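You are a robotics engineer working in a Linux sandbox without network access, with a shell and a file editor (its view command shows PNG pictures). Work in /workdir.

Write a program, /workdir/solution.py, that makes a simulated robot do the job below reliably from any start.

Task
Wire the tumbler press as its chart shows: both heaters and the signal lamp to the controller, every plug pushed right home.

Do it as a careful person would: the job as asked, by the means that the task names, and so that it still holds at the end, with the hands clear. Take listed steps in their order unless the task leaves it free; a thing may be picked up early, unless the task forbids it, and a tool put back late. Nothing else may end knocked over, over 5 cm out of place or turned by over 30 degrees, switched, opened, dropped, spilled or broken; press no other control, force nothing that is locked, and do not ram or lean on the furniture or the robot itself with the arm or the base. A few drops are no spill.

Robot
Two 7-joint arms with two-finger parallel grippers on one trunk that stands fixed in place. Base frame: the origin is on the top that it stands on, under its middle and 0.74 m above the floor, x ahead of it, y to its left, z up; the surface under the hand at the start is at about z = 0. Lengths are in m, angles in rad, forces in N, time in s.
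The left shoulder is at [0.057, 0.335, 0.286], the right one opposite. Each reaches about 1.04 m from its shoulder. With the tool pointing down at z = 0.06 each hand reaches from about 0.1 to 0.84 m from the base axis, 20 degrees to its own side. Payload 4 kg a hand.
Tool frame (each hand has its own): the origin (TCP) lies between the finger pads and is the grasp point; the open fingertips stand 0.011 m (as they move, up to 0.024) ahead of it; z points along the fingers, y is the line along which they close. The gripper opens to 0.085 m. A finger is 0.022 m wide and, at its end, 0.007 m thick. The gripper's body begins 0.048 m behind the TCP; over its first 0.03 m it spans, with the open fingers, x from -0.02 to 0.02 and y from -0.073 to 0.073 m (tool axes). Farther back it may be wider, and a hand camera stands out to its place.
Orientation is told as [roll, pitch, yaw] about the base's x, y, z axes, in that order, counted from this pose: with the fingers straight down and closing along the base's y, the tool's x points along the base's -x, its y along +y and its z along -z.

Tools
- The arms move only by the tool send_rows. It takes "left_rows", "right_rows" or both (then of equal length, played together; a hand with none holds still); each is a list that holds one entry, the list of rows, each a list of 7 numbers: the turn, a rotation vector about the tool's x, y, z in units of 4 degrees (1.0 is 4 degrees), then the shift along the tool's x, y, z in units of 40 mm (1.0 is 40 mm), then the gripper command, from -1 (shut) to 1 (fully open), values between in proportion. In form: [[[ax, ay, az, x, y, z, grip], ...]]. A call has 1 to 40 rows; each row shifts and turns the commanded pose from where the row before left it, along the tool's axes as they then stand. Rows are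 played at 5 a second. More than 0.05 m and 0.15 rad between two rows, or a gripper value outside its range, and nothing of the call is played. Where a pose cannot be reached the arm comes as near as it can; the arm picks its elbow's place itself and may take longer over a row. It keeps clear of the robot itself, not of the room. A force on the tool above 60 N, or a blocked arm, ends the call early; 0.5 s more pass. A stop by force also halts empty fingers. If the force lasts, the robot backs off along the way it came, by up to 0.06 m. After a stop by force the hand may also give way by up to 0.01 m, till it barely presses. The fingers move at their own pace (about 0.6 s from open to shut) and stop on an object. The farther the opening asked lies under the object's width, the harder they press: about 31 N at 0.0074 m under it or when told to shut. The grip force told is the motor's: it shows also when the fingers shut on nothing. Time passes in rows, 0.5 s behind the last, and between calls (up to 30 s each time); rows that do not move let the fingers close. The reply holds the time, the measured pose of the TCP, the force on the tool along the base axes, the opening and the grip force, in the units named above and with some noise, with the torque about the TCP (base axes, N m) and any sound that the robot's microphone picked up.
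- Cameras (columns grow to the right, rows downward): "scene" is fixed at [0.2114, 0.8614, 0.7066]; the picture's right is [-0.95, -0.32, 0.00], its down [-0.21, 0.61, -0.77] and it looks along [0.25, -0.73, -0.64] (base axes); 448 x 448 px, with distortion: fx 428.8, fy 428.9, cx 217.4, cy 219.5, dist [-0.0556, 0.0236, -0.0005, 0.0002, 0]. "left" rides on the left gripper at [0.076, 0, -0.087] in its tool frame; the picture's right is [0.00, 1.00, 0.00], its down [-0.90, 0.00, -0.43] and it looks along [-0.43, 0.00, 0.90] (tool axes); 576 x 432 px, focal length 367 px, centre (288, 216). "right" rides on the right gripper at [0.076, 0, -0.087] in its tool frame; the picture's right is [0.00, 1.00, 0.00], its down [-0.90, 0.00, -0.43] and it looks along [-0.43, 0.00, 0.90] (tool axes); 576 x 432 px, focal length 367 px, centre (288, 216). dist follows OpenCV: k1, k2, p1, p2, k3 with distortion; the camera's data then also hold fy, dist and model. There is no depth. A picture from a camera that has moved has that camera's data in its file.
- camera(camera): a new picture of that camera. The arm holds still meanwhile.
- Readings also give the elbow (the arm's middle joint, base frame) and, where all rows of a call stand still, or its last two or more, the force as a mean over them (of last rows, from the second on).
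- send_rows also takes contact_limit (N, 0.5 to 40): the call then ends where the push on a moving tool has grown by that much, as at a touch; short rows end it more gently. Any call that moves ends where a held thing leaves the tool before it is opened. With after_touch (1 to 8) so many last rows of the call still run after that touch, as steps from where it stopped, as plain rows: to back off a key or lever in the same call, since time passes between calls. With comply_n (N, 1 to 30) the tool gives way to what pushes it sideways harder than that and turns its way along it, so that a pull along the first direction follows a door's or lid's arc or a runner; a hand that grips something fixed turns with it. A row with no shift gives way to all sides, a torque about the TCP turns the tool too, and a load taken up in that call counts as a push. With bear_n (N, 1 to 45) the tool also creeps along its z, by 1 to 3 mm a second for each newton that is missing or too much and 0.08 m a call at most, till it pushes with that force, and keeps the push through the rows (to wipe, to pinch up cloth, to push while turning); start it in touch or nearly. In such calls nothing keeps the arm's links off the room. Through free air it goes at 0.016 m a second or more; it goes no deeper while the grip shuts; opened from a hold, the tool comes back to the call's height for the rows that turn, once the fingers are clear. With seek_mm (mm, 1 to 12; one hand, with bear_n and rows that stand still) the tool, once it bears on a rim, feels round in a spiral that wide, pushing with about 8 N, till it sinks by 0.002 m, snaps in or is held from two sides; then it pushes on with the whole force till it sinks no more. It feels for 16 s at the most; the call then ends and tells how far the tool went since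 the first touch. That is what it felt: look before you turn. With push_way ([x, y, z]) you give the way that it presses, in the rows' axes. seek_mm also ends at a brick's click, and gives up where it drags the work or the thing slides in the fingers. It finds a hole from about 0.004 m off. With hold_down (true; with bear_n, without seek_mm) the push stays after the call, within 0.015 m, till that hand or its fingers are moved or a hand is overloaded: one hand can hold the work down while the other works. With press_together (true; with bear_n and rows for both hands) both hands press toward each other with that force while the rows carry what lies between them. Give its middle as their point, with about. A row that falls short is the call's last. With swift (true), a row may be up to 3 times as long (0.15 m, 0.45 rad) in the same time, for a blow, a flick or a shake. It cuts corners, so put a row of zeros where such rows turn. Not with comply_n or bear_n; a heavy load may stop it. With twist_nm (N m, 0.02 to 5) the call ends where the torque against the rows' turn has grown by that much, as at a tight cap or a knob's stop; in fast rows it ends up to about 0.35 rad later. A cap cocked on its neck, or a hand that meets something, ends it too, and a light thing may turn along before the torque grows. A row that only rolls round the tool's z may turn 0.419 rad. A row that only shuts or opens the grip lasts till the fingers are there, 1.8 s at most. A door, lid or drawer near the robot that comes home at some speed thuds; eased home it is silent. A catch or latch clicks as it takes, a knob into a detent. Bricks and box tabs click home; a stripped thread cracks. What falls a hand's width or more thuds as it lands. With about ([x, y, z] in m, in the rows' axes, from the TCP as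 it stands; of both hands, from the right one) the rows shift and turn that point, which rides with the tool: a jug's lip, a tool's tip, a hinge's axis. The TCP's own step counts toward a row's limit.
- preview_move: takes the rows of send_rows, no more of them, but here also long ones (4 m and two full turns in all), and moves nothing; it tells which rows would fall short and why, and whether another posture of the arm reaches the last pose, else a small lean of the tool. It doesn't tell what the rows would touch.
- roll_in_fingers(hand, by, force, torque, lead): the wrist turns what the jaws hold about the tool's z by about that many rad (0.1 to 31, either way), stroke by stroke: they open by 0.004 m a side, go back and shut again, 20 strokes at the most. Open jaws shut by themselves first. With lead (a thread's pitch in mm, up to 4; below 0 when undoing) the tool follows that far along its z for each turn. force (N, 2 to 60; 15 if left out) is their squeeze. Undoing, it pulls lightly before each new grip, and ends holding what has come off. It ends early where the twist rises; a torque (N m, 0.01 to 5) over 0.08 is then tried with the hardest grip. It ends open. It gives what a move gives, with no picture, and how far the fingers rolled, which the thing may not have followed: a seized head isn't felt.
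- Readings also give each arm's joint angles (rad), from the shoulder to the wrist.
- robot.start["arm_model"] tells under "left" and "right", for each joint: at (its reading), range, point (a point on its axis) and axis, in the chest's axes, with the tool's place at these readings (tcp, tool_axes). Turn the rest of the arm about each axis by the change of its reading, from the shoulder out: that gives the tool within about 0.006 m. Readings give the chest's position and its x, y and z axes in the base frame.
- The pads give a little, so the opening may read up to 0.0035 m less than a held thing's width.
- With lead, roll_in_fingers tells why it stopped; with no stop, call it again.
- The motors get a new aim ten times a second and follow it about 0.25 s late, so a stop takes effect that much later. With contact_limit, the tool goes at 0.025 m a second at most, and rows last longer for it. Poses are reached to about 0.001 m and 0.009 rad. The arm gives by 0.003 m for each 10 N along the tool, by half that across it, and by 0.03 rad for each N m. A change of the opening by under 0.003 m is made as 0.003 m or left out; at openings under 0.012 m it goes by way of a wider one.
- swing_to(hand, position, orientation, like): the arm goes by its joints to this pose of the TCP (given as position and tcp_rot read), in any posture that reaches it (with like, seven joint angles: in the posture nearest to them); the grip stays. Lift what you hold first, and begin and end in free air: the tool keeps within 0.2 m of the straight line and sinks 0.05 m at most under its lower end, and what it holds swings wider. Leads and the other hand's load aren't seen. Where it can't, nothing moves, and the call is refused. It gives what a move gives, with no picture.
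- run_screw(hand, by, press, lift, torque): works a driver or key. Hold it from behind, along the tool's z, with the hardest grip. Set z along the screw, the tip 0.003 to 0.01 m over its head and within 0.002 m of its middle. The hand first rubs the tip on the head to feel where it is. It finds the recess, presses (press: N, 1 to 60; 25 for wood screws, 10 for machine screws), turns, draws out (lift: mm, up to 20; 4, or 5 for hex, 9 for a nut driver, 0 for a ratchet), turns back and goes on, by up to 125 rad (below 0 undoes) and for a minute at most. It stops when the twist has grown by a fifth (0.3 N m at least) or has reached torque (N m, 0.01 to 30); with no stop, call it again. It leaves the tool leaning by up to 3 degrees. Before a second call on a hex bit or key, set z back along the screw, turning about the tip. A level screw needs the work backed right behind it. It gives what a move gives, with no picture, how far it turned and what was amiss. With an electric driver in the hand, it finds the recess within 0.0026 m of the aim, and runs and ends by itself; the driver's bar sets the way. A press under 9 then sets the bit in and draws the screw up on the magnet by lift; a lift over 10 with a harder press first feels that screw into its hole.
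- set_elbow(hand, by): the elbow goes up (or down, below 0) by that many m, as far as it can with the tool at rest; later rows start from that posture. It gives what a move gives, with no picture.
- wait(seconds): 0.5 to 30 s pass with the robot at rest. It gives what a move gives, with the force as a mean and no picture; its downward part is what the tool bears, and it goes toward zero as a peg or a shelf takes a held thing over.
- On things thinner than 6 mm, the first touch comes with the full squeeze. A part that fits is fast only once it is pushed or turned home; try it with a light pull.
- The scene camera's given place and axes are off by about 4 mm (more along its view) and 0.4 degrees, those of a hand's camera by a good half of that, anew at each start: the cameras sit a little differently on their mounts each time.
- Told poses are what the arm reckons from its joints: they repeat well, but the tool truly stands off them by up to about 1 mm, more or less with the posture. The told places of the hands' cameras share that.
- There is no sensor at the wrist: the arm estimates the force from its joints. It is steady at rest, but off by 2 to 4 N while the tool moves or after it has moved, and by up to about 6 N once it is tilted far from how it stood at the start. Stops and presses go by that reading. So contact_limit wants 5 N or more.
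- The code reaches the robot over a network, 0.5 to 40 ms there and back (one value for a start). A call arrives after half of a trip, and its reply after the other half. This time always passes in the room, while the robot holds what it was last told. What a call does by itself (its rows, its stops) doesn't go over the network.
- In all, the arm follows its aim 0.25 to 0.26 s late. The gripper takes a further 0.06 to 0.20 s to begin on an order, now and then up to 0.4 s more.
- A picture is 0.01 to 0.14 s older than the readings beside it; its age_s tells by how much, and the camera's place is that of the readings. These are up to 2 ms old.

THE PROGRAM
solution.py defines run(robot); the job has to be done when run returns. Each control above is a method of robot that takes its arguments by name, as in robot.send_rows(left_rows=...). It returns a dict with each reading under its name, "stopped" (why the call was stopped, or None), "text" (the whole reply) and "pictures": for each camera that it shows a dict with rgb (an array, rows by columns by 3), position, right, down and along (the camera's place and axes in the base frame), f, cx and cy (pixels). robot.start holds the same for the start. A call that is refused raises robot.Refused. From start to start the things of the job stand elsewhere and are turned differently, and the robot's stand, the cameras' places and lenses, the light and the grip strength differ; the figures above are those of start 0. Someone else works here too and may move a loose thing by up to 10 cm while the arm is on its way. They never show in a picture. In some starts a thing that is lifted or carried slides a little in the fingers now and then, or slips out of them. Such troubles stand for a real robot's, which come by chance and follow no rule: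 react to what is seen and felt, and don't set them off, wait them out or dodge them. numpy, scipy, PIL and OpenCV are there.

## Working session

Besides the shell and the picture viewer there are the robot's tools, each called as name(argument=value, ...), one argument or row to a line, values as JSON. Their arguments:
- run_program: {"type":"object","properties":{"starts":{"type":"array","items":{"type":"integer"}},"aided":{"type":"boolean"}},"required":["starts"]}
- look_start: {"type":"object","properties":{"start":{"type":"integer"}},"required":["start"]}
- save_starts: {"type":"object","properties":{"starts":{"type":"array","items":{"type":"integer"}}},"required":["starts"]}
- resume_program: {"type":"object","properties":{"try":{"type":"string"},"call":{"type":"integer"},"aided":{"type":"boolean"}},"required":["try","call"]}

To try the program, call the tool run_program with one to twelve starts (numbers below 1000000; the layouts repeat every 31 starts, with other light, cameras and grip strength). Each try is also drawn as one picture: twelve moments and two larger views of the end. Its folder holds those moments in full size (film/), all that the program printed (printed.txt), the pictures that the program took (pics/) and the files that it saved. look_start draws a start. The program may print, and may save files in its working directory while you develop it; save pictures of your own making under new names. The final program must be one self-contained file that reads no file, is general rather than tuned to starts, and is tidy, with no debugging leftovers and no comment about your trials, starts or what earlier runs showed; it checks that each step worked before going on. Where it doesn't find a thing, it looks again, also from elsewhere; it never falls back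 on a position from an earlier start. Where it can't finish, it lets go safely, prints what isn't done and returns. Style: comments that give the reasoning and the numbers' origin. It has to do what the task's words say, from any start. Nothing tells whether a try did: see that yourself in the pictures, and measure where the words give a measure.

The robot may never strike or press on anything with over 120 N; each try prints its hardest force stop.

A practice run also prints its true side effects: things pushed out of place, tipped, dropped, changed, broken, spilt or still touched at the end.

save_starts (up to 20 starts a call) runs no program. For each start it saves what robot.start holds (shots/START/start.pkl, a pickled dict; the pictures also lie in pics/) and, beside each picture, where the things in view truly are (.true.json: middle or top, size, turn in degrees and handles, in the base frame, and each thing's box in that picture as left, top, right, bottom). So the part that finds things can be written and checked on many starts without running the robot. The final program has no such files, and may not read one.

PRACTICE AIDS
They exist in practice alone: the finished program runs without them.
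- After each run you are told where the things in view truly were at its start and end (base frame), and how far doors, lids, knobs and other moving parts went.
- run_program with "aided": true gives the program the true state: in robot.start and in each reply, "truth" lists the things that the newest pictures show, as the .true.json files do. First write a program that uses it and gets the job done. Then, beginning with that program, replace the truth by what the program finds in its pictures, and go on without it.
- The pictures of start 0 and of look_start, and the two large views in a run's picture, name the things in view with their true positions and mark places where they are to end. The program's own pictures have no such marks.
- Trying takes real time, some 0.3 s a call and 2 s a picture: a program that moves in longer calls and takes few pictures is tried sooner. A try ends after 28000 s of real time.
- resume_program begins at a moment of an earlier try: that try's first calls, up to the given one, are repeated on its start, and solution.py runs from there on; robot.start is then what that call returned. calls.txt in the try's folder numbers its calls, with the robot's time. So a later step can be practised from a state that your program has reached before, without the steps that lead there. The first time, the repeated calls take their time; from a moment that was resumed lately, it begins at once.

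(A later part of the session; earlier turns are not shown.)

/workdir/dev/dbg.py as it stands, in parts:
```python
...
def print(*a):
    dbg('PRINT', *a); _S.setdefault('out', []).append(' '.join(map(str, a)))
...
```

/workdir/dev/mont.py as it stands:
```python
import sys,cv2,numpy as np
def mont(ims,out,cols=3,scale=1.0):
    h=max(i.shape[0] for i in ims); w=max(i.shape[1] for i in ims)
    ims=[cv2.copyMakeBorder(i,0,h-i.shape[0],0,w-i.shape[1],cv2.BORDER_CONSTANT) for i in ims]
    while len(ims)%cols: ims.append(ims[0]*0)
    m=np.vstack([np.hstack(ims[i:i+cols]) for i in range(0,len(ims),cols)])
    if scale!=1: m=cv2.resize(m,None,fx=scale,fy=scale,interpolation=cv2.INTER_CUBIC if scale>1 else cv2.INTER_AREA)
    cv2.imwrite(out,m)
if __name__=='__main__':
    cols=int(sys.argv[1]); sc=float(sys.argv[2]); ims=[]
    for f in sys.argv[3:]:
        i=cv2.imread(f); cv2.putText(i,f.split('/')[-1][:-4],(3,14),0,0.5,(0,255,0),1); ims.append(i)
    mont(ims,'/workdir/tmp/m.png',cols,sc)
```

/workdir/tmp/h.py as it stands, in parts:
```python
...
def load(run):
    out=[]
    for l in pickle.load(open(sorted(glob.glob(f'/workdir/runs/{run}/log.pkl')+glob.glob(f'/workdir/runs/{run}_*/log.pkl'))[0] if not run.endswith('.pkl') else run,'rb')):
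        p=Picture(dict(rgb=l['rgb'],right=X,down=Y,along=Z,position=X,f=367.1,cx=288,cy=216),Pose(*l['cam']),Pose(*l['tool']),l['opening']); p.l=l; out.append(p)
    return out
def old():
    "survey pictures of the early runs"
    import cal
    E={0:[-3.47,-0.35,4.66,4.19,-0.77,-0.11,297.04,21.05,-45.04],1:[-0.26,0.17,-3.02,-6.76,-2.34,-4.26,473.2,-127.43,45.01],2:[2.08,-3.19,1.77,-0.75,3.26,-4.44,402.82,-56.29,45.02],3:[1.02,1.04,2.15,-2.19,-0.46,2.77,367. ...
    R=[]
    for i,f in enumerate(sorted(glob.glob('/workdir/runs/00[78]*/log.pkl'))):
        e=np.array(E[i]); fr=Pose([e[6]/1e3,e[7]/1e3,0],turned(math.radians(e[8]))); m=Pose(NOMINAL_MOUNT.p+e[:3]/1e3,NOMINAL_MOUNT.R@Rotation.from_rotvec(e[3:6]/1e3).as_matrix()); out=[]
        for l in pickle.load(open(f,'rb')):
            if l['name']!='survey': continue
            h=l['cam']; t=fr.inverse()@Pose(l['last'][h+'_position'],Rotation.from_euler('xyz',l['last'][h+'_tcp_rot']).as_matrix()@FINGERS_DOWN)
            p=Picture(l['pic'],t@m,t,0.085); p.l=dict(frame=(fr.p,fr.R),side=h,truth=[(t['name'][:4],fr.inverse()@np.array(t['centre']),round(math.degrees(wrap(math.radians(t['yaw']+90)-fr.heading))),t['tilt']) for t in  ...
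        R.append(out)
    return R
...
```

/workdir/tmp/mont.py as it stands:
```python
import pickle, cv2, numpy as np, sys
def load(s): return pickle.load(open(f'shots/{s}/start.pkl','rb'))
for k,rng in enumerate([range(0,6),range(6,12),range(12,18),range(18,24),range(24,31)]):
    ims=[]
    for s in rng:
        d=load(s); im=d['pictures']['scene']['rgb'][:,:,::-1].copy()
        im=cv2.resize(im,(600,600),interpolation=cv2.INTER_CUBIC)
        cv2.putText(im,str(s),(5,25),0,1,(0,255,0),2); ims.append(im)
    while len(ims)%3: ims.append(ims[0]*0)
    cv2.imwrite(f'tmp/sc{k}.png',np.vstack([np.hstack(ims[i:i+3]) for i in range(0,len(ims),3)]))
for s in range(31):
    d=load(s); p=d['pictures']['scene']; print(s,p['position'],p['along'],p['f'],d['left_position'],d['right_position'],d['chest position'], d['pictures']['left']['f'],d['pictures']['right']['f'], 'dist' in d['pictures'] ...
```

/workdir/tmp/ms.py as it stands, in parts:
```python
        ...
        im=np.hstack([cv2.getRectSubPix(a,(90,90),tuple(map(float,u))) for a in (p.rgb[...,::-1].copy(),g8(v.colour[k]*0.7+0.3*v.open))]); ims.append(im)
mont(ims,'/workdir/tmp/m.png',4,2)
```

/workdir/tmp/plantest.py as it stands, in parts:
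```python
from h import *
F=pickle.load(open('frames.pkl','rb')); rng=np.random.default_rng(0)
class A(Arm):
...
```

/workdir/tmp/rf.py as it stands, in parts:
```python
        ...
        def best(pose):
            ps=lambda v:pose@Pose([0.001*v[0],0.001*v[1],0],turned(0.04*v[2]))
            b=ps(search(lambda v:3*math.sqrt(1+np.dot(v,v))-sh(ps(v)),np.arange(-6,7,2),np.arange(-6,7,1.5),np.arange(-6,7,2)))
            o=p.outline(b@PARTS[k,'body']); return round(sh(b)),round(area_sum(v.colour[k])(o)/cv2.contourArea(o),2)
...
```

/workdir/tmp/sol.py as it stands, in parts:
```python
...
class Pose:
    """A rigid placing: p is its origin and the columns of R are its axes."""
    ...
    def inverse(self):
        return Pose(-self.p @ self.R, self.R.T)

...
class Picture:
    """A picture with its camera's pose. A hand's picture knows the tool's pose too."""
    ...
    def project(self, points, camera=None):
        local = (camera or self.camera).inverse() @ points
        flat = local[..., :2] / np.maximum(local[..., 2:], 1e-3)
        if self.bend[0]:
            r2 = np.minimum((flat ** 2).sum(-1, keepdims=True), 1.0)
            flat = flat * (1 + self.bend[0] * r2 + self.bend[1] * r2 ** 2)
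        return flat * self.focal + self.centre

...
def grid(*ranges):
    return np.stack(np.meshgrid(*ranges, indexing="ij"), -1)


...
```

run_program(
  starts=[31,32,33,34,35,36,37,38,52,53,55,56],
  aided=true,
)

```text
start 31: the program ran to its end; ended at 906 s after 511 calls; force stops 0; side effects: none; picture: runs/026_start31/film.png
truly, at the start (base frame, m): heater lead middle [0.637, -0.141, 0.004]; heater plug middle [0.796, -0.239, 0.008], turned -122.0 degrees; heater plug middle [0.479, -0.042, 0.008], turned 58.0 degrees; probe lead middle [0.652, -0.025, 0.003]; probe plug middle [0.773, -0.169, 0.006], turned -140.0 degrees; probe plug middle [0.532, 0.122, 0.007], turned 40.0 degrees; lamp lead middle [0.517, 0.133, 0.003]; lamp plug middle [0.658, 0.011, 0.006], turned -128.0 degrees; lamp plug middle [0.38, 0.259, 0.006], turned 47.0 degrees; heater lead middle [0.341, 0.187, 0.005]; heater plug middle [0.424, 0.02, 0.008], turned -155.0 degrees; heater plug middle [0.258, 0.354, 0.008], turned 25.0 degrees; probe lead middle [0.279, 0.27, 0.004]; probe plug middle [0.335, 0.099, 0.006], turned -178.0 degrees; probe plug middle [0.18, 0.43, 0.006], turned 34.0 degrees
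truly, at the end (base frame, m): heater lead middle [0.597, -0.106, 0.026]; heater plug middle [0.605, -0.239, 0.045], turned 135.0 degrees; heater plug middle [0.48, -0.115, 0.045], turned 135.0 degrees; probe lead middle [0.564, -0.07, 0.026]; probe plug middle [0.565, -0.203, 0.045], turned 135.0 degrees; probe plug middle [0.445, -0.083, 0.045], turned 135.0 degrees; lamp lead middle [0.397, 0.089, 0.024]; lamp plug middle [0.413, -0.047, 0.045], turned 133.0 degrees; lamp plug middle [0.275, 0.091, 0.045], turned 137.0 degrees; heater lead middle [0.339, 0.122, 0.028]; heater plug middle [0.379, -0.013, 0.045], turned 135.0 degrees; heater plug middle [0.195, 0.171, 0.045], turned 135.0 degrees; probe lead middle [0.302, 0.159, 0.026]; probe plug middle [0.343, 0.019, 0.045], turned 135.0 degrees; probe plug middle [0.155, 0.207, 0.045], turned 134.0 degrees
All ten plugs are home. | calls 511 t 905.6 cpu 71

start 32: the program ran to its end; ended at 1114 s after 592 calls; force stops 0; side effects: none; picture: runs/026_start32/film.png
truly, at the start (base frame, m): heater lead middle [0.553, -0.184, 0.004]; heater plug middle [0.675, -0.325, 0.008], turned -147.0 degrees; heater plug middle [0.401, -0.085, 0.008], turned 67.0 degrees; probe lead middle [0.605, -0.12, 0.003]; probe plug middle [0.727, -0.264, 0.006], turned -140.0 degrees; probe plug middle [0.484, 0.025, 0.007], turned 40.0 degrees; lamp lead middle [0.445, 0.059, 0.003]; lamp plug middle [0.585, -0.061, 0.008], turned -127.0 degrees; lamp plug middle [0.321, 0.199, 0.006], turned 35.0 degrees; heater lead middle [0.313, 0.059, 0.004]; heater plug middle [0.445, -0.072, 0.008], turned -135.0 degrees; heater plug middle [0.18, 0.191, 0.008], turned 45.0 degrees; probe lead middle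 [0.236, 0.075, 0.003]; probe plug middle [0.376, -0.051, 0.007], turned -132.0 degrees; probe plug middle [0.095, 0.202, 0.007], turned 48.0 degrees
truly, at the end (base frame, m): heater lead middle [0.597, -0.176, 0.026]; heater plug middle [0.605, -0.31, 0.045], turned 136.0 degrees; heater plug middle [0.481, -0.186, 0.045], turned 134.0 degrees; probe lead middle [0.564, -0.141, 0.024]; probe plug middle [0.565, -0.274, 0.045], turned 134.0 degrees; probe plug middle [0.445, -0.153, 0.045], turned 135.0 degrees; lamp lead middle [0.395, 0.021, 0.025]; lamp plug middle [0.412, -0.117, 0.045], turned 138.0 degrees; lamp plug middle [0.275, 0.02, 0.045], turned 135.0 degrees; heater lead middle [0.343, 0.053, 0.031]; heater plug middle [0.379, -0.084, 0.045], turned 135.0 degrees; heater plug middle [0.196, 0.099, 0.045], turned 131.0 degrees; probe lead middle [0.301, 0.087, 0.026]; probe plug middle [0.343, -0.052, 0.045], turned 135.0 degrees; probe plug middle [0.155, 0.136, 0.045], turned 135.0 degrees
All ten plugs are home. | calls 592 t 1114.3 cpu 93

start 33: the program ran to its end; ended at 972 s after 538 calls; force stops 0; side effects: none; picture: runs/026_start33/film.png
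truly, at the start (base frame, m): heater lead middle [0.65, -0.193, 0.006]; heater plug middle [0.779, -0.33, 0.008], turned -141.0 degrees; heater plug middle [0.507, -0.072, 0.008], turned 50.0 degrees; probe lead middle [0.642, -0.189, 0.004]; probe plug middle [0.741, -0.353, 0.006], turned 34.0 degrees; probe plug middle [0.53, -0.034, 0.006], turned -135.0 degrees; lamp lead middle [0.51, 0.116, 0.003]; lamp plug middle [0.651, -0.006, 0.006], turned -131.0 degrees; lamp plug middle [0.369, 0.238, 0.006], turned 49.0 degrees; heater lead middle [0.275, 0.146, 0.004]; heater plug middle [0.422, 0.03, 0.008], turned -128.0 degrees; heater plug middle [0.129, 0.261, 0.008], turned 52.0 degrees; probe lead middle [0.349, 0.185, 0.003]; probe plug middle [0.473, 0.042, 0.007], turned -139.0 degrees; probe plug middle [0.225, 0.328, 0.007], turned 41.0 degrees
truly, at the end (base frame, m): heater lead middle [0.668, -0.176, 0.027]; heater plug middle [0.675, -0.31, 0.045], turned 135.0 degrees; heater plug middle [0.551, -0.186, 0.045], turned 135.0 degrees; probe lead middle [0.65, -0.158, 0.025]; probe plug middle [0.636, -0.273, 0.045], turned -44.0 degrees; probe plug middle [0.516, -0.154, 0.045], turned -46.0 degrees; lamp lead middle [0.468, 0.02, 0.025]; lamp plug middle [0.483, -0.117, 0.045], turned 137.0 degrees; lamp plug middle [0.346, 0.02, 0.045], turned 134.0 degrees; heater lead middle [0.411, 0.055, 0.032]; heater plug middle [0.449, -0.084, 0.045], turned 136.0 degrees; heater plug middle [0.265, 0.1, 0.045], turned 136.0 degrees; probe lead middle [0.374, 0.087, 0.029]; probe plug middle [0.414, -0.052, 0.045], turned 135.0 degrees; probe plug middle [0.226, 0.136, 0.045], turned 134.0 degrees
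All ten plugs are home. | calls 538 t 971.5 cpu 77

start 34: the program ran to its end; ended at 1095 s after 601 calls; force stops 0; side effects: none; picture: runs/026_start34/film.png
truly, at the start (base frame, m): heater lead middle [0.583, -0.174, 0.004]; heater plug middle [0.695, -0.324, 0.008], turned -144.0 degrees; heater plug middle [0.472, -0.024, 0.008], turned 36.0 degrees; probe lead middle [0.625, -0.284, 0.003]; probe plug middle [0.756, -0.42, 0.006], turned -136.0 degrees; probe plug middle [0.495, -0.147, 0.006], turned 44.0 degrees; lamp lead middle [0.554, -0.035, 0.003]; lamp plug middle [0.677, -0.175, 0.006], turned -139.0 degrees; lamp plug middle [0.432, 0.106, 0.006], turned 41.0 degrees; heater lead middle [0.234, 0.106, 0.004]; heater plug middle [0.369, -0.023, 0.008], turned -133.0 degrees; heater plug middle [0.098, 0.234, 0.008], turned 47.0 degrees; probe lead middle [0.292, 0.207, 0.003]; probe plug middle [0.418, 0.066, 0.007], turned -138.0 degrees; probe plug middle [0.166, 0.348, 0.007], turned 42.0 degrees
truly, at the end (base frame, m): heater lead middle [0.597, -0.177, 0.027]; heater plug middle [0.605, -0.31, 0.045], turned 136.0 degrees; heater plug middle [0.48, -0.186, 0.045], turned 136.0 degrees; probe lead middle [0.566, -0.143, 0.023]; probe plug middle [0.565, -0.274, 0.045], turned 135.0 degrees; probe plug middle [0.445, -0.153, 0.045], turned 136.0 degrees; lamp lead middle [0.398, 0.019, 0.025]; lamp plug middle [0.413, -0.118, 0.045], turned 135.0 degrees; lamp plug middle [0.275, 0.02, 0.045], turned 135.0 degrees; heater lead middle [0.34, 0.054, 0.03]; heater plug middle [0.378, -0.084, 0.045], turned 135.0 degrees; heater plug middle [0.195, 0.1, 0.045], turned 135.0 degrees; probe lead middle [0.303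, 0.089, 0.032]; probe plug middle [0.343, -0.052, 0.045], turned 135.0 degrees; probe plug middle [0.155, 0.136, 0.045], turned 135.0 degrees
All ten plugs are home. | calls 601 t 1094.7 cpu 91

start 35: the program ran to its end; ended at 1237 s after 673 calls; force stops 0; side effects: none; picture: runs/026_start35/film.png
truly, at the start (base frame, m): heater lead middle [0.604, -0.185, 0.004]; heater plug middle [0.747, -0.305, 0.008], turned -130.0 degrees; heater plug middle [0.462, -0.064, 0.008], turned 50.0 degrees; probe lead middle [0.627, -0.084, 0.003]; probe plug middle [0.766, -0.212, 0.006], turned -133.0 degrees; probe plug middle [0.489, 0.045, 0.006], turned 47.0 degrees; lamp lead middle [0.485, 0.141, 0.003]; lamp plug middle [0.603, -0.003, 0.006], turned -141.0 degrees; lamp plug middle [0.367, 0.286, 0.006], turned 39.0 degrees; heater lead middle [0.289, 0.132, 0.004]; heater plug middle [0.418, -0.002, 0.008], turned -136.0 degrees; heater plug middle [0.159, 0.266, 0.008], turned 44.0 degrees; probe lead middle [0.313, 0.246, 0.003]; probe plug middle [0.416, 0.088, 0.007], turned -147.0 degrees
truly, at the end (base frame, m): heater lead middle [0.597, -0.106, 0.026]; heater plug middle [0.605, -0.239, 0.045], turned 135.0 degrees; heater plug middle [0.48, -0.115, 0.045], turned 135.0 degrees; probe lead middle [0.563, -0.07, 0.024]; probe plug middle [0.565, -0.203, 0.045], turned 136.0 degrees; probe plug middle [0.445, -0.083, 0.045], turned 136.0 degrees; lamp lead middle [0.397, 0.089, 0.023]; lamp plug middle [0.413, -0.047, 0.045], turned 135.0 degrees; lamp plug middle [0.275, 0.091, 0.045], turned 135.0 degrees; heater lead middle [0.34, 0.12, 0.029]; heater plug middle [0.378, -0.013, 0.045], turned 136.0 degrees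; heater plug middle [0.195, 0.17, 0.045], turned 133.0 degrees; probe lead middle [0.298, 0.152, 0.03]; probe plug middle [0.343, 0.019, 0.045], turned 135.0 degrees; probe plug middle [0.155, 0.207, 0.045], turned 136.0 degrees
All ten plugs are home. | calls 673 t 1237.4 cpu 116

start 36: the program ran to its end; ended at 967 s after 526 calls; force stops 0; side effects: none; picture: runs/026_start36/film.png
truly, at the start (base frame, m): heater lead middle [0.592, -0.26, 0.004]; heater plug middle [0.696, -0.415, 0.008], turned -146.0 degrees; heater plug middle [0.488, -0.105, 0.008], turned 34.0 degrees; probe lead middle [0.63, -0.161, 0.003]; probe plug middle [0.77, -0.288, 0.006], turned -133.0 degrees; probe plug middle [0.491, -0.032, 0.006], turned 47.0 degrees; lamp lead middle [0.471, 0.106, 0.003]; lamp plug middle [0.602, -0.026, 0.006], turned -135.0 degrees; lamp plug middle [0.34, 0.239, 0.006], turned 45.0 degrees; heater lead middle [0.274, 0.04, 0.004]; heater plug middle [0.411, -0.088, 0.008], turned -134.0 degrees; heater plug middle [0.13, 0.161, 0.008], turned 53.0 degrees; probe lead middle [0.234, 0.118, 0.003]; probe plug middle [0.324, -0.015, 0.006], turned -175.0 degrees; probe plug middle [0.099, 0.232, 0.006], turned 40.0 degrees
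truly, at the end (base frame, m): heater lead middle [0.598, -0.177, 0.027]; heater plug middle [0.605, -0.31, 0.045], turned 136.0 degrees; heater plug middle [0.48, -0.186, 0.045], turned 135.0 degrees; probe lead middle [0.564, -0.142, 0.024]; probe plug middle [0.565, -0.274, 0.045], turned 135.0 degrees; probe plug middle [0.445, -0.153, 0.045], turned 135.0 degrees; lamp lead middle [0.397, 0.019, 0.024]; lamp plug middle [0.412, -0.118, 0.045], turned 135.0 degrees; lamp plug middle [0.275, 0.02, 0.045], turned 135.0 degrees; heater lead middle [0.339, 0.054, 0.03]; heater plug middle [0.378, -0.084, 0.045], turned 135.0 degrees; heater plug middle [0.194, 0.1, 0.045], turned 136.0 degrees; probe lead middle [0.303, 0.089, 0.031]; probe plug middle [0.343, -0.051, 0.045], turned 136.0 degrees; probe plug middle [0.155, 0.136, 0.045], turned 135.0 degrees
All ten plugs are home. | calls 526 t 966.7 cpu 79

start 37: the program ran to its end; ended at 1276 s after 673 calls; force stops 0; side effects: none; picture: runs/026_start37/film.png
truly, at the start (base frame, m): heater lead middle [0.621, -0.225, 0.004]; heater plug middle [0.788, -0.31, 0.008], turned -119.0 degrees; heater plug middle [0.449, -0.153, 0.008], turned 70.0 degrees; probe lead middle [0.505, -0.184, 0.003]; probe plug middle [0.638, -0.318, 0.006], turned -136.0 degrees; probe plug middle [0.373, -0.048, 0.006], turned 45.0 degrees; lamp lead middle [0.443, -0.002, 0.004]; lamp plug middle [0.579, -0.13, 0.006], turned -133.0 degrees; lamp plug middle [0.31, 0.13, 0.008], turned 44.0 degrees; heater lead middle [0.28, 0.174, 0.005]; heater plug middle [0.374, 0.013, 0.008], turned -150.0 degrees; heater plug middle [0.181, 0.332, 0.008], turned 31.0 degrees; probe lead middle [0.273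, 0.126, 0.003]; probe plug middle [0.437, 0.035, 0.006], turned -126.0 degrees
truly, at the end (base frame, m): heater lead middle [0.598, -0.176, 0.029]; heater plug middle [0.605, -0.31, 0.045], turned 135.0 degrees; heater plug middle [0.48, -0.186, 0.045], turned 135.0 degrees; probe lead middle [0.546, -0.142, 0.024]; probe plug middle [0.565, -0.274, 0.045], turned 135.0 degrees; probe plug middle [0.445, -0.153, 0.045], turned 136.0 degrees; lamp lead middle [0.378, 0.012, 0.021]; lamp plug middle [0.413, -0.118, 0.045], turned 135.0 degrees; lamp plug middle [0.275, 0.02, 0.045], turned 135.0 degrees; heater lead middle [0.339, 0.054, 0.027]; heater plug middle [0.378, -0.083, 0.045], turned 137.0 degrees; heater plug middle [0.195, 0.1, 0.045], turned 134.0 degrees; probe lead middle [0.302, 0.09, 0.03]; probe plug middle [0.343, -0.051, 0.045], turned 136.0 degrees; probe plug middle [0.155, 0.137, 0.045], turned 135.0 degrees
All ten plugs are home. | calls 673 t 1275.7 cpu 112

start 38: the program ran to its end; ended at 970 s after 539 calls; force stops 0; side effects: none; picture: runs/026_start38/film.png
truly, at the start (base frame, m): heater lead middle [0.578, -0.033, 0.004]; heater plug middle [0.715, -0.161, 0.008], turned -133.0 degrees; heater plug middle [0.442, 0.095, 0.008], turned 47.0 degrees; probe lead middle [0.668, -0.161, 0.003]; probe plug middle [0.808, -0.288, 0.006], turned -132.0 degrees; probe plug middle [0.528, -0.034, 0.006], turned 48.0 degrees; lamp lead middle [0.578, 0.027, 0.003]; lamp plug middle [0.713, -0.101, 0.006], turned -134.0 degrees; lamp plug middle [0.443, 0.156, 0.006], turned 46.0 degrees; heater lead middle [0.331, 0.184, 0.004]; heater plug middle [0.412, 0.016, 0.008], turned -154.0 degrees; heater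 plug middle [0.249, 0.352, 0.008], turned 26.0 degrees; probe lead middle [0.447, 0.189, 0.003]; probe plug middle [0.588, 0.062, 0.007], turned -132.0 degrees; probe plug middle [0.307, 0.315, 0.007], turned 48.0 degrees
truly, at the end (base frame, m): heater lead middle [0.597, -0.106, 0.026]; heater plug middle [0.605, -0.239, 0.045], turned 135.0 degrees; heater plug middle [0.48, -0.115, 0.045], turned 135.0 degrees; probe lead middle [0.565, -0.071, 0.025]; probe plug middle [0.565, -0.203, 0.045], turned 134.0 degrees; probe plug middle [0.445, -0.083, 0.045], turned 135.0 degrees; lamp lead middle [0.398, 0.088, 0.023]; lamp plug middle [0.413, -0.047, 0.045], turned 134.0 degrees; lamp plug middle [0.275, 0.091, 0.045], turned 136.0 degrees; heater lead middle [0.34, 0.125, 0.027]; heater plug middle [0.379, -0.013, 0.045], turned 135.0 degrees; heater plug middle [0.195, 0.17, 0.045], turned 133.0 degrees; probe lead middle [0.301, 0.156, 0.032]; probe plug middle [0.343, 0.019, 0.045], turned 135.0 degrees; probe plug middle [0.155, 0.207, 0.045], turned 134.0 degrees
All ten plugs are home. | calls 539 t 969.6 cpu 75

start 52: the program ran to its end; ended at 993 s after 537 calls; force stops 0; side effects: none; picture: runs/026_start52/film.png
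truly, at the start (base frame, m): heater lead middle [0.589, -0.173, 0.004]; heater plug middle [0.731, -0.294, 0.008], turned -131.0 degrees; heater plug middle [0.447, -0.051, 0.008], turned 49.0 degrees; probe lead middle [0.7, -0.303, 0.003]; probe plug middle [0.814, -0.454, 0.006], turned -143.0 degrees; probe plug middle [0.588, -0.151, 0.006], turned 35.0 degrees; lamp lead middle [0.614, -0.002, 0.004]; lamp plug middle [0.728, -0.149, 0.006], turned -143.0 degrees; lamp plug middle [0.503, 0.148, 0.006], turned 40.0 degrees; heater lead middle [0.358, 0.144, 0.004]; heater plug middle [0.529, 0.067, 0.008], turned -109.0 degrees; heater plug middle [0.195, 0.234, 0.008], turned 61.0 degrees; probe lead middle [0.509, 0.109, 0.003]; probe plug middle [0.658, -0.002, 0.006], turned -134.0 degrees; probe plug middle [0.354, 0.212, 0.006], turned 63.0 degrees
truly, at the end (base frame, m): heater lead middle [0.67, -0.177, 0.028]; heater plug middle [0.675, -0.31, 0.045], turned 135.0 degrees; heater plug middle [0.551, -0.186, 0.045], turned 134.0 degrees; probe lead middle [0.63, -0.141, 0.022]; probe plug middle [0.636, -0.274, 0.045], turned 135.0 degrees; probe plug middle [0.516, -0.154, 0.045], turned 134.0 degrees; lamp lead middle [0.467, 0.019, 0.024]; lamp plug middle [0.483, -0.118, 0.045], turned 135.0 degrees; lamp plug middle [0.345, 0.021, 0.045], turned 137.0 degrees; heater lead middle [0.41, 0.055, 0.03]; heater plug middle [0.449, -0.084, 0.045], turned 136.0 degrees; heater plug middle [0.265, 0.1, 0.045], turned 135.0 degrees; probe lead middle [0.374, 0.089, 0.035]; probe plug middle [0.414, -0.051, 0.045], turned 135.0 degrees; probe plug middle [0.225, 0.137, 0.045], turned 135.0 degrees
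All ten plugs are home. | calls 537 t 993.3 cpu 78

start 53: the program ran to its end; ended at 1208 s after 665 calls; force stops 0; side effects: none; picture: runs/026_start53/film.png
truly, at the start (base frame, m): heater lead middle [0.49, -0.171, 0.004]; heater plug middle [0.614, -0.312, 0.008], turned -139.0 degrees; heater plug middle [0.367, -0.031, 0.008], turned 41.0 degrees; probe lead middle [0.544, -0.083, 0.003]; probe plug middle [0.674, -0.22, 0.006], turned -137.0 degrees; probe plug middle [0.415, 0.055, 0.006], turned 43.0 degrees; lamp lead middle [0.359, 0.112, 0.004]; lamp plug middle [0.473, -0.036, 0.006], turned -142.0 degrees; lamp plug middle [0.258, 0.27, 0.006], turned 25.0 degrees; heater lead middle [0.161, 0.187, 0.004]; heater plug middle [0.327, 0.101, 0.008], turned -117.0 degrees; heater plug middle [-0.004, 0.274, 0.008], turned 63.0 degrees; probe lead middle [0.333, 0.194, 0.003]; probe plug middle [0.491, 0.089, 0.006], turned -124.0 degrees; probe plug middle [0.177, 0.3, 0.006], turned 50.0 degrees
truly, at the end (base frame, m): heater lead middle [0.526, -0.106, 0.027]; heater plug middle [0.534, -0.24, 0.045], turned 135.0 degrees; heater plug middle [0.409, -0.115, 0.045], turned 136.0 degrees; probe lead middle [0.493, -0.07, 0.024]; probe plug middle [0.494, -0.203, 0.045], turned 135.0 degrees; probe plug middle [0.374, -0.083, 0.045], turned 135.0 degrees; lamp lead middle [0.335, 0.077, 0.021]; lamp plug middle [0.342, -0.047, 0.045], turned 135.0 degrees; lamp plug middle [0.204, 0.091, 0.045], turned 135.0 degrees; heater lead middle [0.268, 0.122, 0.022]; heater plug middle [0.308, -0.013, 0.045], turned 135.0 degrees; heater plug middle [0.125, 0.17, 0.045], turned 133.0 degrees; probe lead middle [0.23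, 0.159, 0.024]; probe plug middle [0.272, 0.019, 0.045], turned 136.0 degrees; probe plug middle [0.085, 0.207, 0.045], turned 134.0 degrees
All ten plugs are home. | calls 665 t 1207.8 cpu 103

start 55: the program ran to its end; ended at 1171 s after 622 calls; force stops 0; side effects: none; picture: runs/026_start55/film.png
truly, at the start (base frame, m): heater lead middle [0.59, -0.212, 0.004]; heater plug middle [0.71, -0.356, 0.008], turned -141.0 degrees; heater plug middle [0.474, -0.065, 0.008], turned 34.0 degrees; probe lead middle [0.581, -0.274, 0.003]; probe plug middle [0.715, -0.407, 0.006], turned -135.0 degrees; probe plug middle [0.449, -0.139, 0.006], turned 45.0 degrees; lamp lead middle [0.486, -0.048, 0.003]; lamp plug middle [0.614, -0.183, 0.006], turned -138.0 degrees; lamp plug middle [0.352, 0.079, 0.007], turned 53.0 degrees; heater lead middle [0.201, 0.115, 0.004]; heater plug middle [0.332, -0.017, 0.008], turned -135.0 degrees; heater plug middle [0.069, 0.248, 0.008], turned 45.0 degrees; probe lead middle [0.301, 0.172, 0.003]; probe plug middle [0.403, 0.016, 0.006], turned -149.0 degrees; probe plug middle [0.194, 0.326, 0.006], turned 35.0 degrees
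truly, at the end (base frame, m): heater lead middle [0.597, -0.176, 0.026]; heater plug middle [0.605, -0.31, 0.045], turned 137.0 degrees; heater plug middle [0.481, -0.186, 0.045], turned 134.0 degrees; probe lead middle [0.564, -0.142, 0.026]; probe plug middle [0.565, -0.274, 0.045], turned 135.0 degrees; probe plug middle [0.445, -0.153, 0.045], turned 135.0 degrees; lamp lead middle [0.397, 0.019, 0.023]; lamp plug middle [0.412, -0.117, 0.045], turned 136.0 degrees; lamp plug middle [0.275, 0.02, 0.045], turned 135.0 degrees; heater lead middle [0.341, 0.055, 0.033]; heater plug middle [0.379, -0.084, 0.045], turned 135.0 degrees; heater plug middle [0.195, 0.1, 0.045], turned 135.0 degrees; probe lead middle [0.301, 0.086, 0.024]; probe plug middle [0.343, -0.051, 0.045], turned 136.0 degrees; probe plug middle [0.155, 0.136, 0.045], turned 134.0 degrees
All ten plugs are home. | calls 622 t 1170.6 cpu 98

start 56: the program ran to its end; ended at 1031 s after 571 calls; force stops 0; side effects: none; picture: runs/026_start56/film.png
truly, at the start (base frame, m): heater lead middle [0.586, -0.235, 0.004]; heater plug middle [0.71, -0.375, 0.008], turned -139.0 degrees; heater plug middle [0.463, -0.095, 0.008], turned 41.0 degrees; probe lead middle [0.611, -0.3, 0.003]; probe plug middle [0.744, -0.434, 0.006], turned -135.0 degrees; probe plug middle [0.478, -0.165, 0.006], turned 45.0 degrees; lamp lead middle [0.435, 0.078, 0.003]; lamp plug middle [0.572, -0.048, 0.006], turned -133.0 degrees; lamp plug middle [0.297, 0.204, 0.006], turned 47.0 degrees; heater lead middle [0.23, 0.109, 0.004]; heater plug middle [0.381, -0.002, 0.008], turned -126.0 degrees; heater plug middle [0.08, 0.22, 0.008], turned 54.0 degrees; probe lead middle [0.348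, 0.127, 0.003]; probe plug middle [0.471, -0.016, 0.007], turned -139.0 degrees; probe plug middle [0.224, 0.27, 0.007], turned 41.0 degrees
truly, at the end (base frame, m): heater lead middle [0.598, -0.176, 0.03]; heater plug middle [0.605, -0.31, 0.045], turned 134.0 degrees; heater plug middle [0.48, -0.185, 0.045], turned 136.0 degrees; probe lead middle [0.565, -0.144, 0.023]; probe plug middle [0.565, -0.274, 0.045], turned 134.0 degrees; probe plug middle [0.445, -0.153, 0.045], turned 135.0 degrees; lamp lead middle [0.398, 0.018, 0.022]; lamp plug middle [0.413, -0.118, 0.045], turned 134.0 degrees; lamp plug middle [0.275, 0.02, 0.045], turned 135.0 degrees; heater lead middle [0.339, 0.054, 0.03]; heater plug middle [0.378, -0.084, 0.045], turned 135.0 degrees; heater plug middle [0.194, 0.1, 0.045], turned 136.0 degrees; probe lead middle [0.304, 0.089, 0.033]; probe plug middle [0.343, -0.052, 0.045], turned 135.0 degrees; probe plug middle [0.155, 0.136, 0.045], turned 135.0 degrees
All ten plugs are home. | calls 571 t 1030.5 cpu 81
```

```bash
cd /workdir; dev/s 026 1300 | grep -v "set_elbow" | cut -c1-250
```

```text
026_start31 calls 511 t 906 
    27:hB-S1.0 58:hA+S 93:pB-S1.0 126:pA+cable7.2 148:lp+S 180:pA+S 214:lp-S1.0 246:hA-S 
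    281:pA-S 314:pB+S1.0 349:hB+S 380:hA-rear0 392:pA-rear0 403:hA+rear0 414:pA+rear0 425:lp-rear0 437:hB-rear0 448:pB-rear0 460:lp+rear0 472:hB+rear0 486:pB+rear0 
    !511 All ten plugs are home.
026_start32 calls 592 t 1114 
    27:hA+cable4.9 49:hA+S 80:pB-E5.0 100:pB-S 134:hB-S1.0 166:hB+S 195:lp-tips3.0 215:pA+cable4.8 237:lp-S 
    !247 controller LAMP: the plug sits badly in the fingers
    262:lp-S2.5 293:pA+S 326:lp+S 359:hA-S 391:pB+S1.0 424:pA-S 454:hA-rear0 466:pA-rear0 481:hA+rear0 497:pA+rear0 509:lp-rear0 521:hB-rear0 533:pB-rear0 545:lp+rear0 557:hB+rear0 570:pB+rear0 
    !592 All ten plugs are home.
026_start33 calls 538 t 972 
    27:hA+S 58:pA+S1.0 95:pB-S 128:lp-S 162:hB-S 196:lp+S1.0 233:hA-S1.0 262:hB+tips3.0 282:hB+S 311:pB+S 344:pA-E5.0 
    !352 heater A PROBE: the fingers closed to 26.7 mm
    364:pA-S1.0 
    398:hA-rear0 411:pA-rear0 423:hA+rear0 439:pA+rear0 450:lp-rear0 462:hB-rear0 475:pB-rear0 490:lp+rear0 502:hB+rear0 516:pB+rear0 
    !538 All ten plugs are home.
026_start34 calls 601 t 1095 
    27:hA+cable4.6 51:hB-S1.7 85:hB+S 119:pB-S 154:lp+S 184:lp-S1.0 221:pA+E5.0 
    !227 controller PROBE A: the fingers closed to 0.0 mm
    239:hA+S 269:pA+cable4.9 291:pB+S 324:pA+cable7.2 348:pA+S 393:pA-S 428:hA-S 461:hA-rear0 473:pA-rear0 487:hA+rear0 499:pA+rear0 513:lp-rear0 525:hB-rear0 536:pB-rear0 548:lp+rear0 563:hB+rear0 579:pB+rear0 
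    !601 All ten plugs are home.
026_start35 calls 673 t 1237 
    27:pB-S 63:hB-cable5.4 85:pA+cable4.5 107:hA+E5.0 128:pA+S 161:hA+S 195:lp-S 232:hA-S 265:pB+S 295:hB-E6.7 
    !303 controller HEAT B: the fingers closed to 0.0 mm
    315:pA-S 349:hB-cable8.0 375:hB-S 406:lp+S 442:hB+E5.0 463:hB+cable6.5 487:hB+tips3.0 511:hB+S 542:hA-rear0 555:pA-rear0 567:hA+rear0 579:pA+rear0 591:lp-rear0 602:hB-rear0 614:pB-rear0 626:lp+rear0 639:hB+rear0 651:pB+rear0 
    !673 All ten plugs are home.
026_start36 calls 526 t 967 
    27:hA+S 60:pA+S1.0 93:hB-E6.0 113:hB-S1.0 150:lp-S 179:pB-cable4.9 201:pB-S 230:lp+S 264:hB+S1.0 295:pB+S 329:pA-S 358:hA-S 392:hA-rear0 405:pA-rear0 417:hA+rear0 428:pA+rear0 439:lp-rear0 452:hB-rear0 463:pB-rear0 478:lp+rear0 490:hB+rear0 502:p
    !526 All ten plugs are home.
026_start37 calls 673 t 1276 
    27:pA+E6.0 49:pB-tips4.0 69:hA+cable5.2 91:lp-tips3.0 111:hB-tips4.0 131:pA+S 165:hA+tips3.0 185:hA+S 219:lp-S1.1 256:pA-S1.0 289:hB-S1.0 323:pB-S1.0 356:hA-S 
    390:lp+tips4.0 410:lp+cable4.5 433:lp+S1.0 467:hB+S1.0 501:pB+S 535:hA-rear0 547:pA-rear0 559:hA+rear0 572:pA+rear0 586:lp-rear0 598:hB-rear0 612:pB-rear0 625:lp+rear0 639:hB+rear0 651:pB+rear0 
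    !673 All ten plugs are home.
026_start38 calls 539 t 970 
    27:hA+cable5.1 51:lp+S 87:pB-S 118:lp-S1.0 152:hB-S1.0 185:hA+E5.0 205:hA+S 238:pA+S1.0 274:pB+S 306:hB+S 342:hA-S 
    372:pA-S 406:hA-rear0 418:pA-rear0 430:hA+rear0 442:pA+rear0 454:lp-rear0 470:hB-rear0 481:pB-rear0 493:lp+rear0 505:hB+rear0 517:pB+rear0 
    !539 All ten plugs are home.
026_start52 calls 537 t 993 
    27:hA+E5.0 47:hB-S 77:lp+S1.0 108:pB-S 139:lp-S1.0 180:hA+S 212:pA-S 
    244:pA+S1.0 276:hA-S1.0 310:hB+cable4.4 333:hB+S1.0 366:pB+S 397:hA-rear0 409:pA-rear0 421:hA+rear0 434:pA+rear0 450:lp-rear0 462:hB-rear0 476:pB-rear0 491:lp+rear0 503:hB+rear0 515:pB+rear0 
    !537 All ten plugs are home.
026_start53 calls 665 t 1208 
    
    ?27 MISSING ['heater B HEAT']
    31:hB-S 64:hA+E5.0 86:pB-S1.0 119:pA+cable4.7 144:lp-S1.0 177:hA+S 206:pA+S1.0 238:hB+S1.0 272:hA-S 305:pB+S1.0 339:pA-S 372:lp+cable4.6 394:lp+E5.0 418:lp+cable7.1 443:lp+E7.5 463:lp+E10.0 483:lp+S 520:hA-rear0 533:pA-rear0 549:hA+rear0 562:pA+r
    !665 All ten plugs are home.
026_start55 calls 622 t 1171 
    27:hA+tips3.0 47:pA+E5.0 68:hB-E5.0 88:lp+tips4.0 109:pB-S1.0 142:hB-S 176:pA+tips3.0 196:pA-S 230:lp-tips3.0 250:hA+S1.0 285:lp-S 316:pA+S 347:lp+S1.0 384:hB+S 417:hA-S 448:pB+S 483:hA-rear0 495:pA-rear0 507:hA+rear0 523:pA+rear0 536:lp-rear0 54
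    !622 All ten plugs are home.
026_start56 calls 571 t 1030 
    27:hB-S 64:lp-cable4.5 86:pA+E5.0 
    !93 controller PROBE A: the fingers closed to 35.6 mm
    105:pA-S 135:hA+S2.0 172:pA+cable4.8 198:pA+S1.0 229:lp-S 261:lp+S1.0 297:pB-S1.0 329:hB+S1.0 361:hA-S 394:pB+S 427:hA-rear0 442:pA-rear0 457:hA+rear0 470:pA+rear0 484:lp-rear0 497:hB-rear0 509:pB-rear0 520:lp+rear0 534:hB+rear0 546:pB+rear0 
    !571 All ten plugs are home.
```

```bash
cd /workdir/tmp; cat > chart.py <<'E'
from h import *
import os
ims=[]; seen=set()
G=grid([-0.122],np.arange(-0.2,0.2,0.001),np.arange(0.31,0.06,-0.001))[0].transpose(1,0,2)
for d in sorted(glob.glob('/workdir/runs/02[056]*')):
    n=int(d.split('start')[1])%31
    if n in seen: continue
    P=load(os.path.basename(d)); best=None
    for p in P:
        px=p.project(G); ok=(px[...,0]>0)&(px[...,0]<575)&(px[...,1]>0)&(px[...,1]<431)&((p.camera.inverse()@G)[...,2]>0.05)
        if p.l['frame'][0][0]==0: continue
        sc=ok.mean()*abs(p.camera.p[0]+0.12)/np.linalg.norm(p.camera.p-[-.12,0,.2])
        if best is None or sc>best[0]: best=(sc,p,px)
        if p.l['call']>20: break
    im=cv2.remap(best[1].rgb[...,::-1].copy(),best[2].astype(np.float32),None,1); cv2.putText(im,str(n),(3,20),0,0.7,(0,200,0),2); ims.append(im); seen.add(n)
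print(len(ims)); mont(ims,'/workdir/tmp/m.png',6,0.62)
E
python3 chart.py; ls ../shots | head -50 | tr '\n' ' '
```

```text
31
0 1 10 11 12 13 14 15 16 17 18 19 2 20 21 22 23 24 25 26 27 28 29 3 30 4 5 6 7 8 9 
```

View /workdir/tmp/m.png

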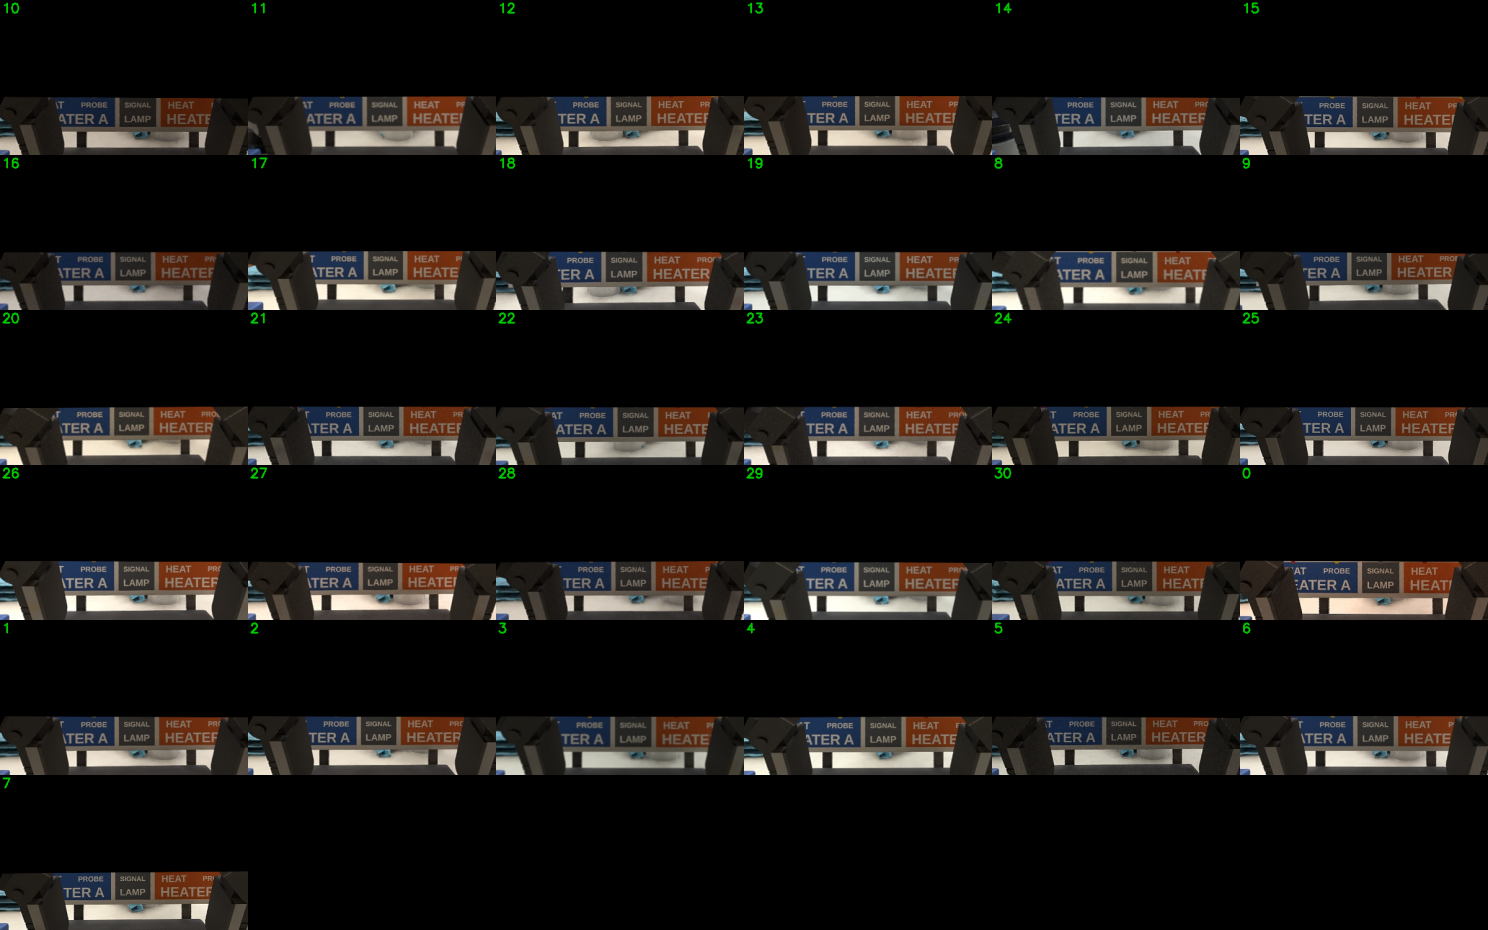

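```bash
cd /workdir/tmp; cat > chart2.py <<'E'
from h import *
F=pickle.load(open('frames.pkl','rb')); ims=[]
G=grid([-0.122],np.arange(-0.21,0.21,0.001),np.arange(0.31,0.08,-0.001))[0].transpose(1,0,2)
for n in range(31):
    st=pickle.load(open(f'/workdir/shots/{n}/start.pkl','rb')); p=Picture(st['pictures']['scene'])
    px=p.project(Pose(*F[n][0])@G); im=cv2.remap(p.rgb[...,::-1].copy(),px.astype(np.float32),None,cv2.INTER_CUBIC); im=np.uint8(np.clip(im*(130/np.percentile(im,70)),0,255)); cv2.putText(im,str(n),(3,20),0,0.7,(0,200,0),2); ims.append(im)
mont(ims,'/workdir/tmp/m.png',5,0.72)
E
python3 chart2.py
```

```text
(no output)
```

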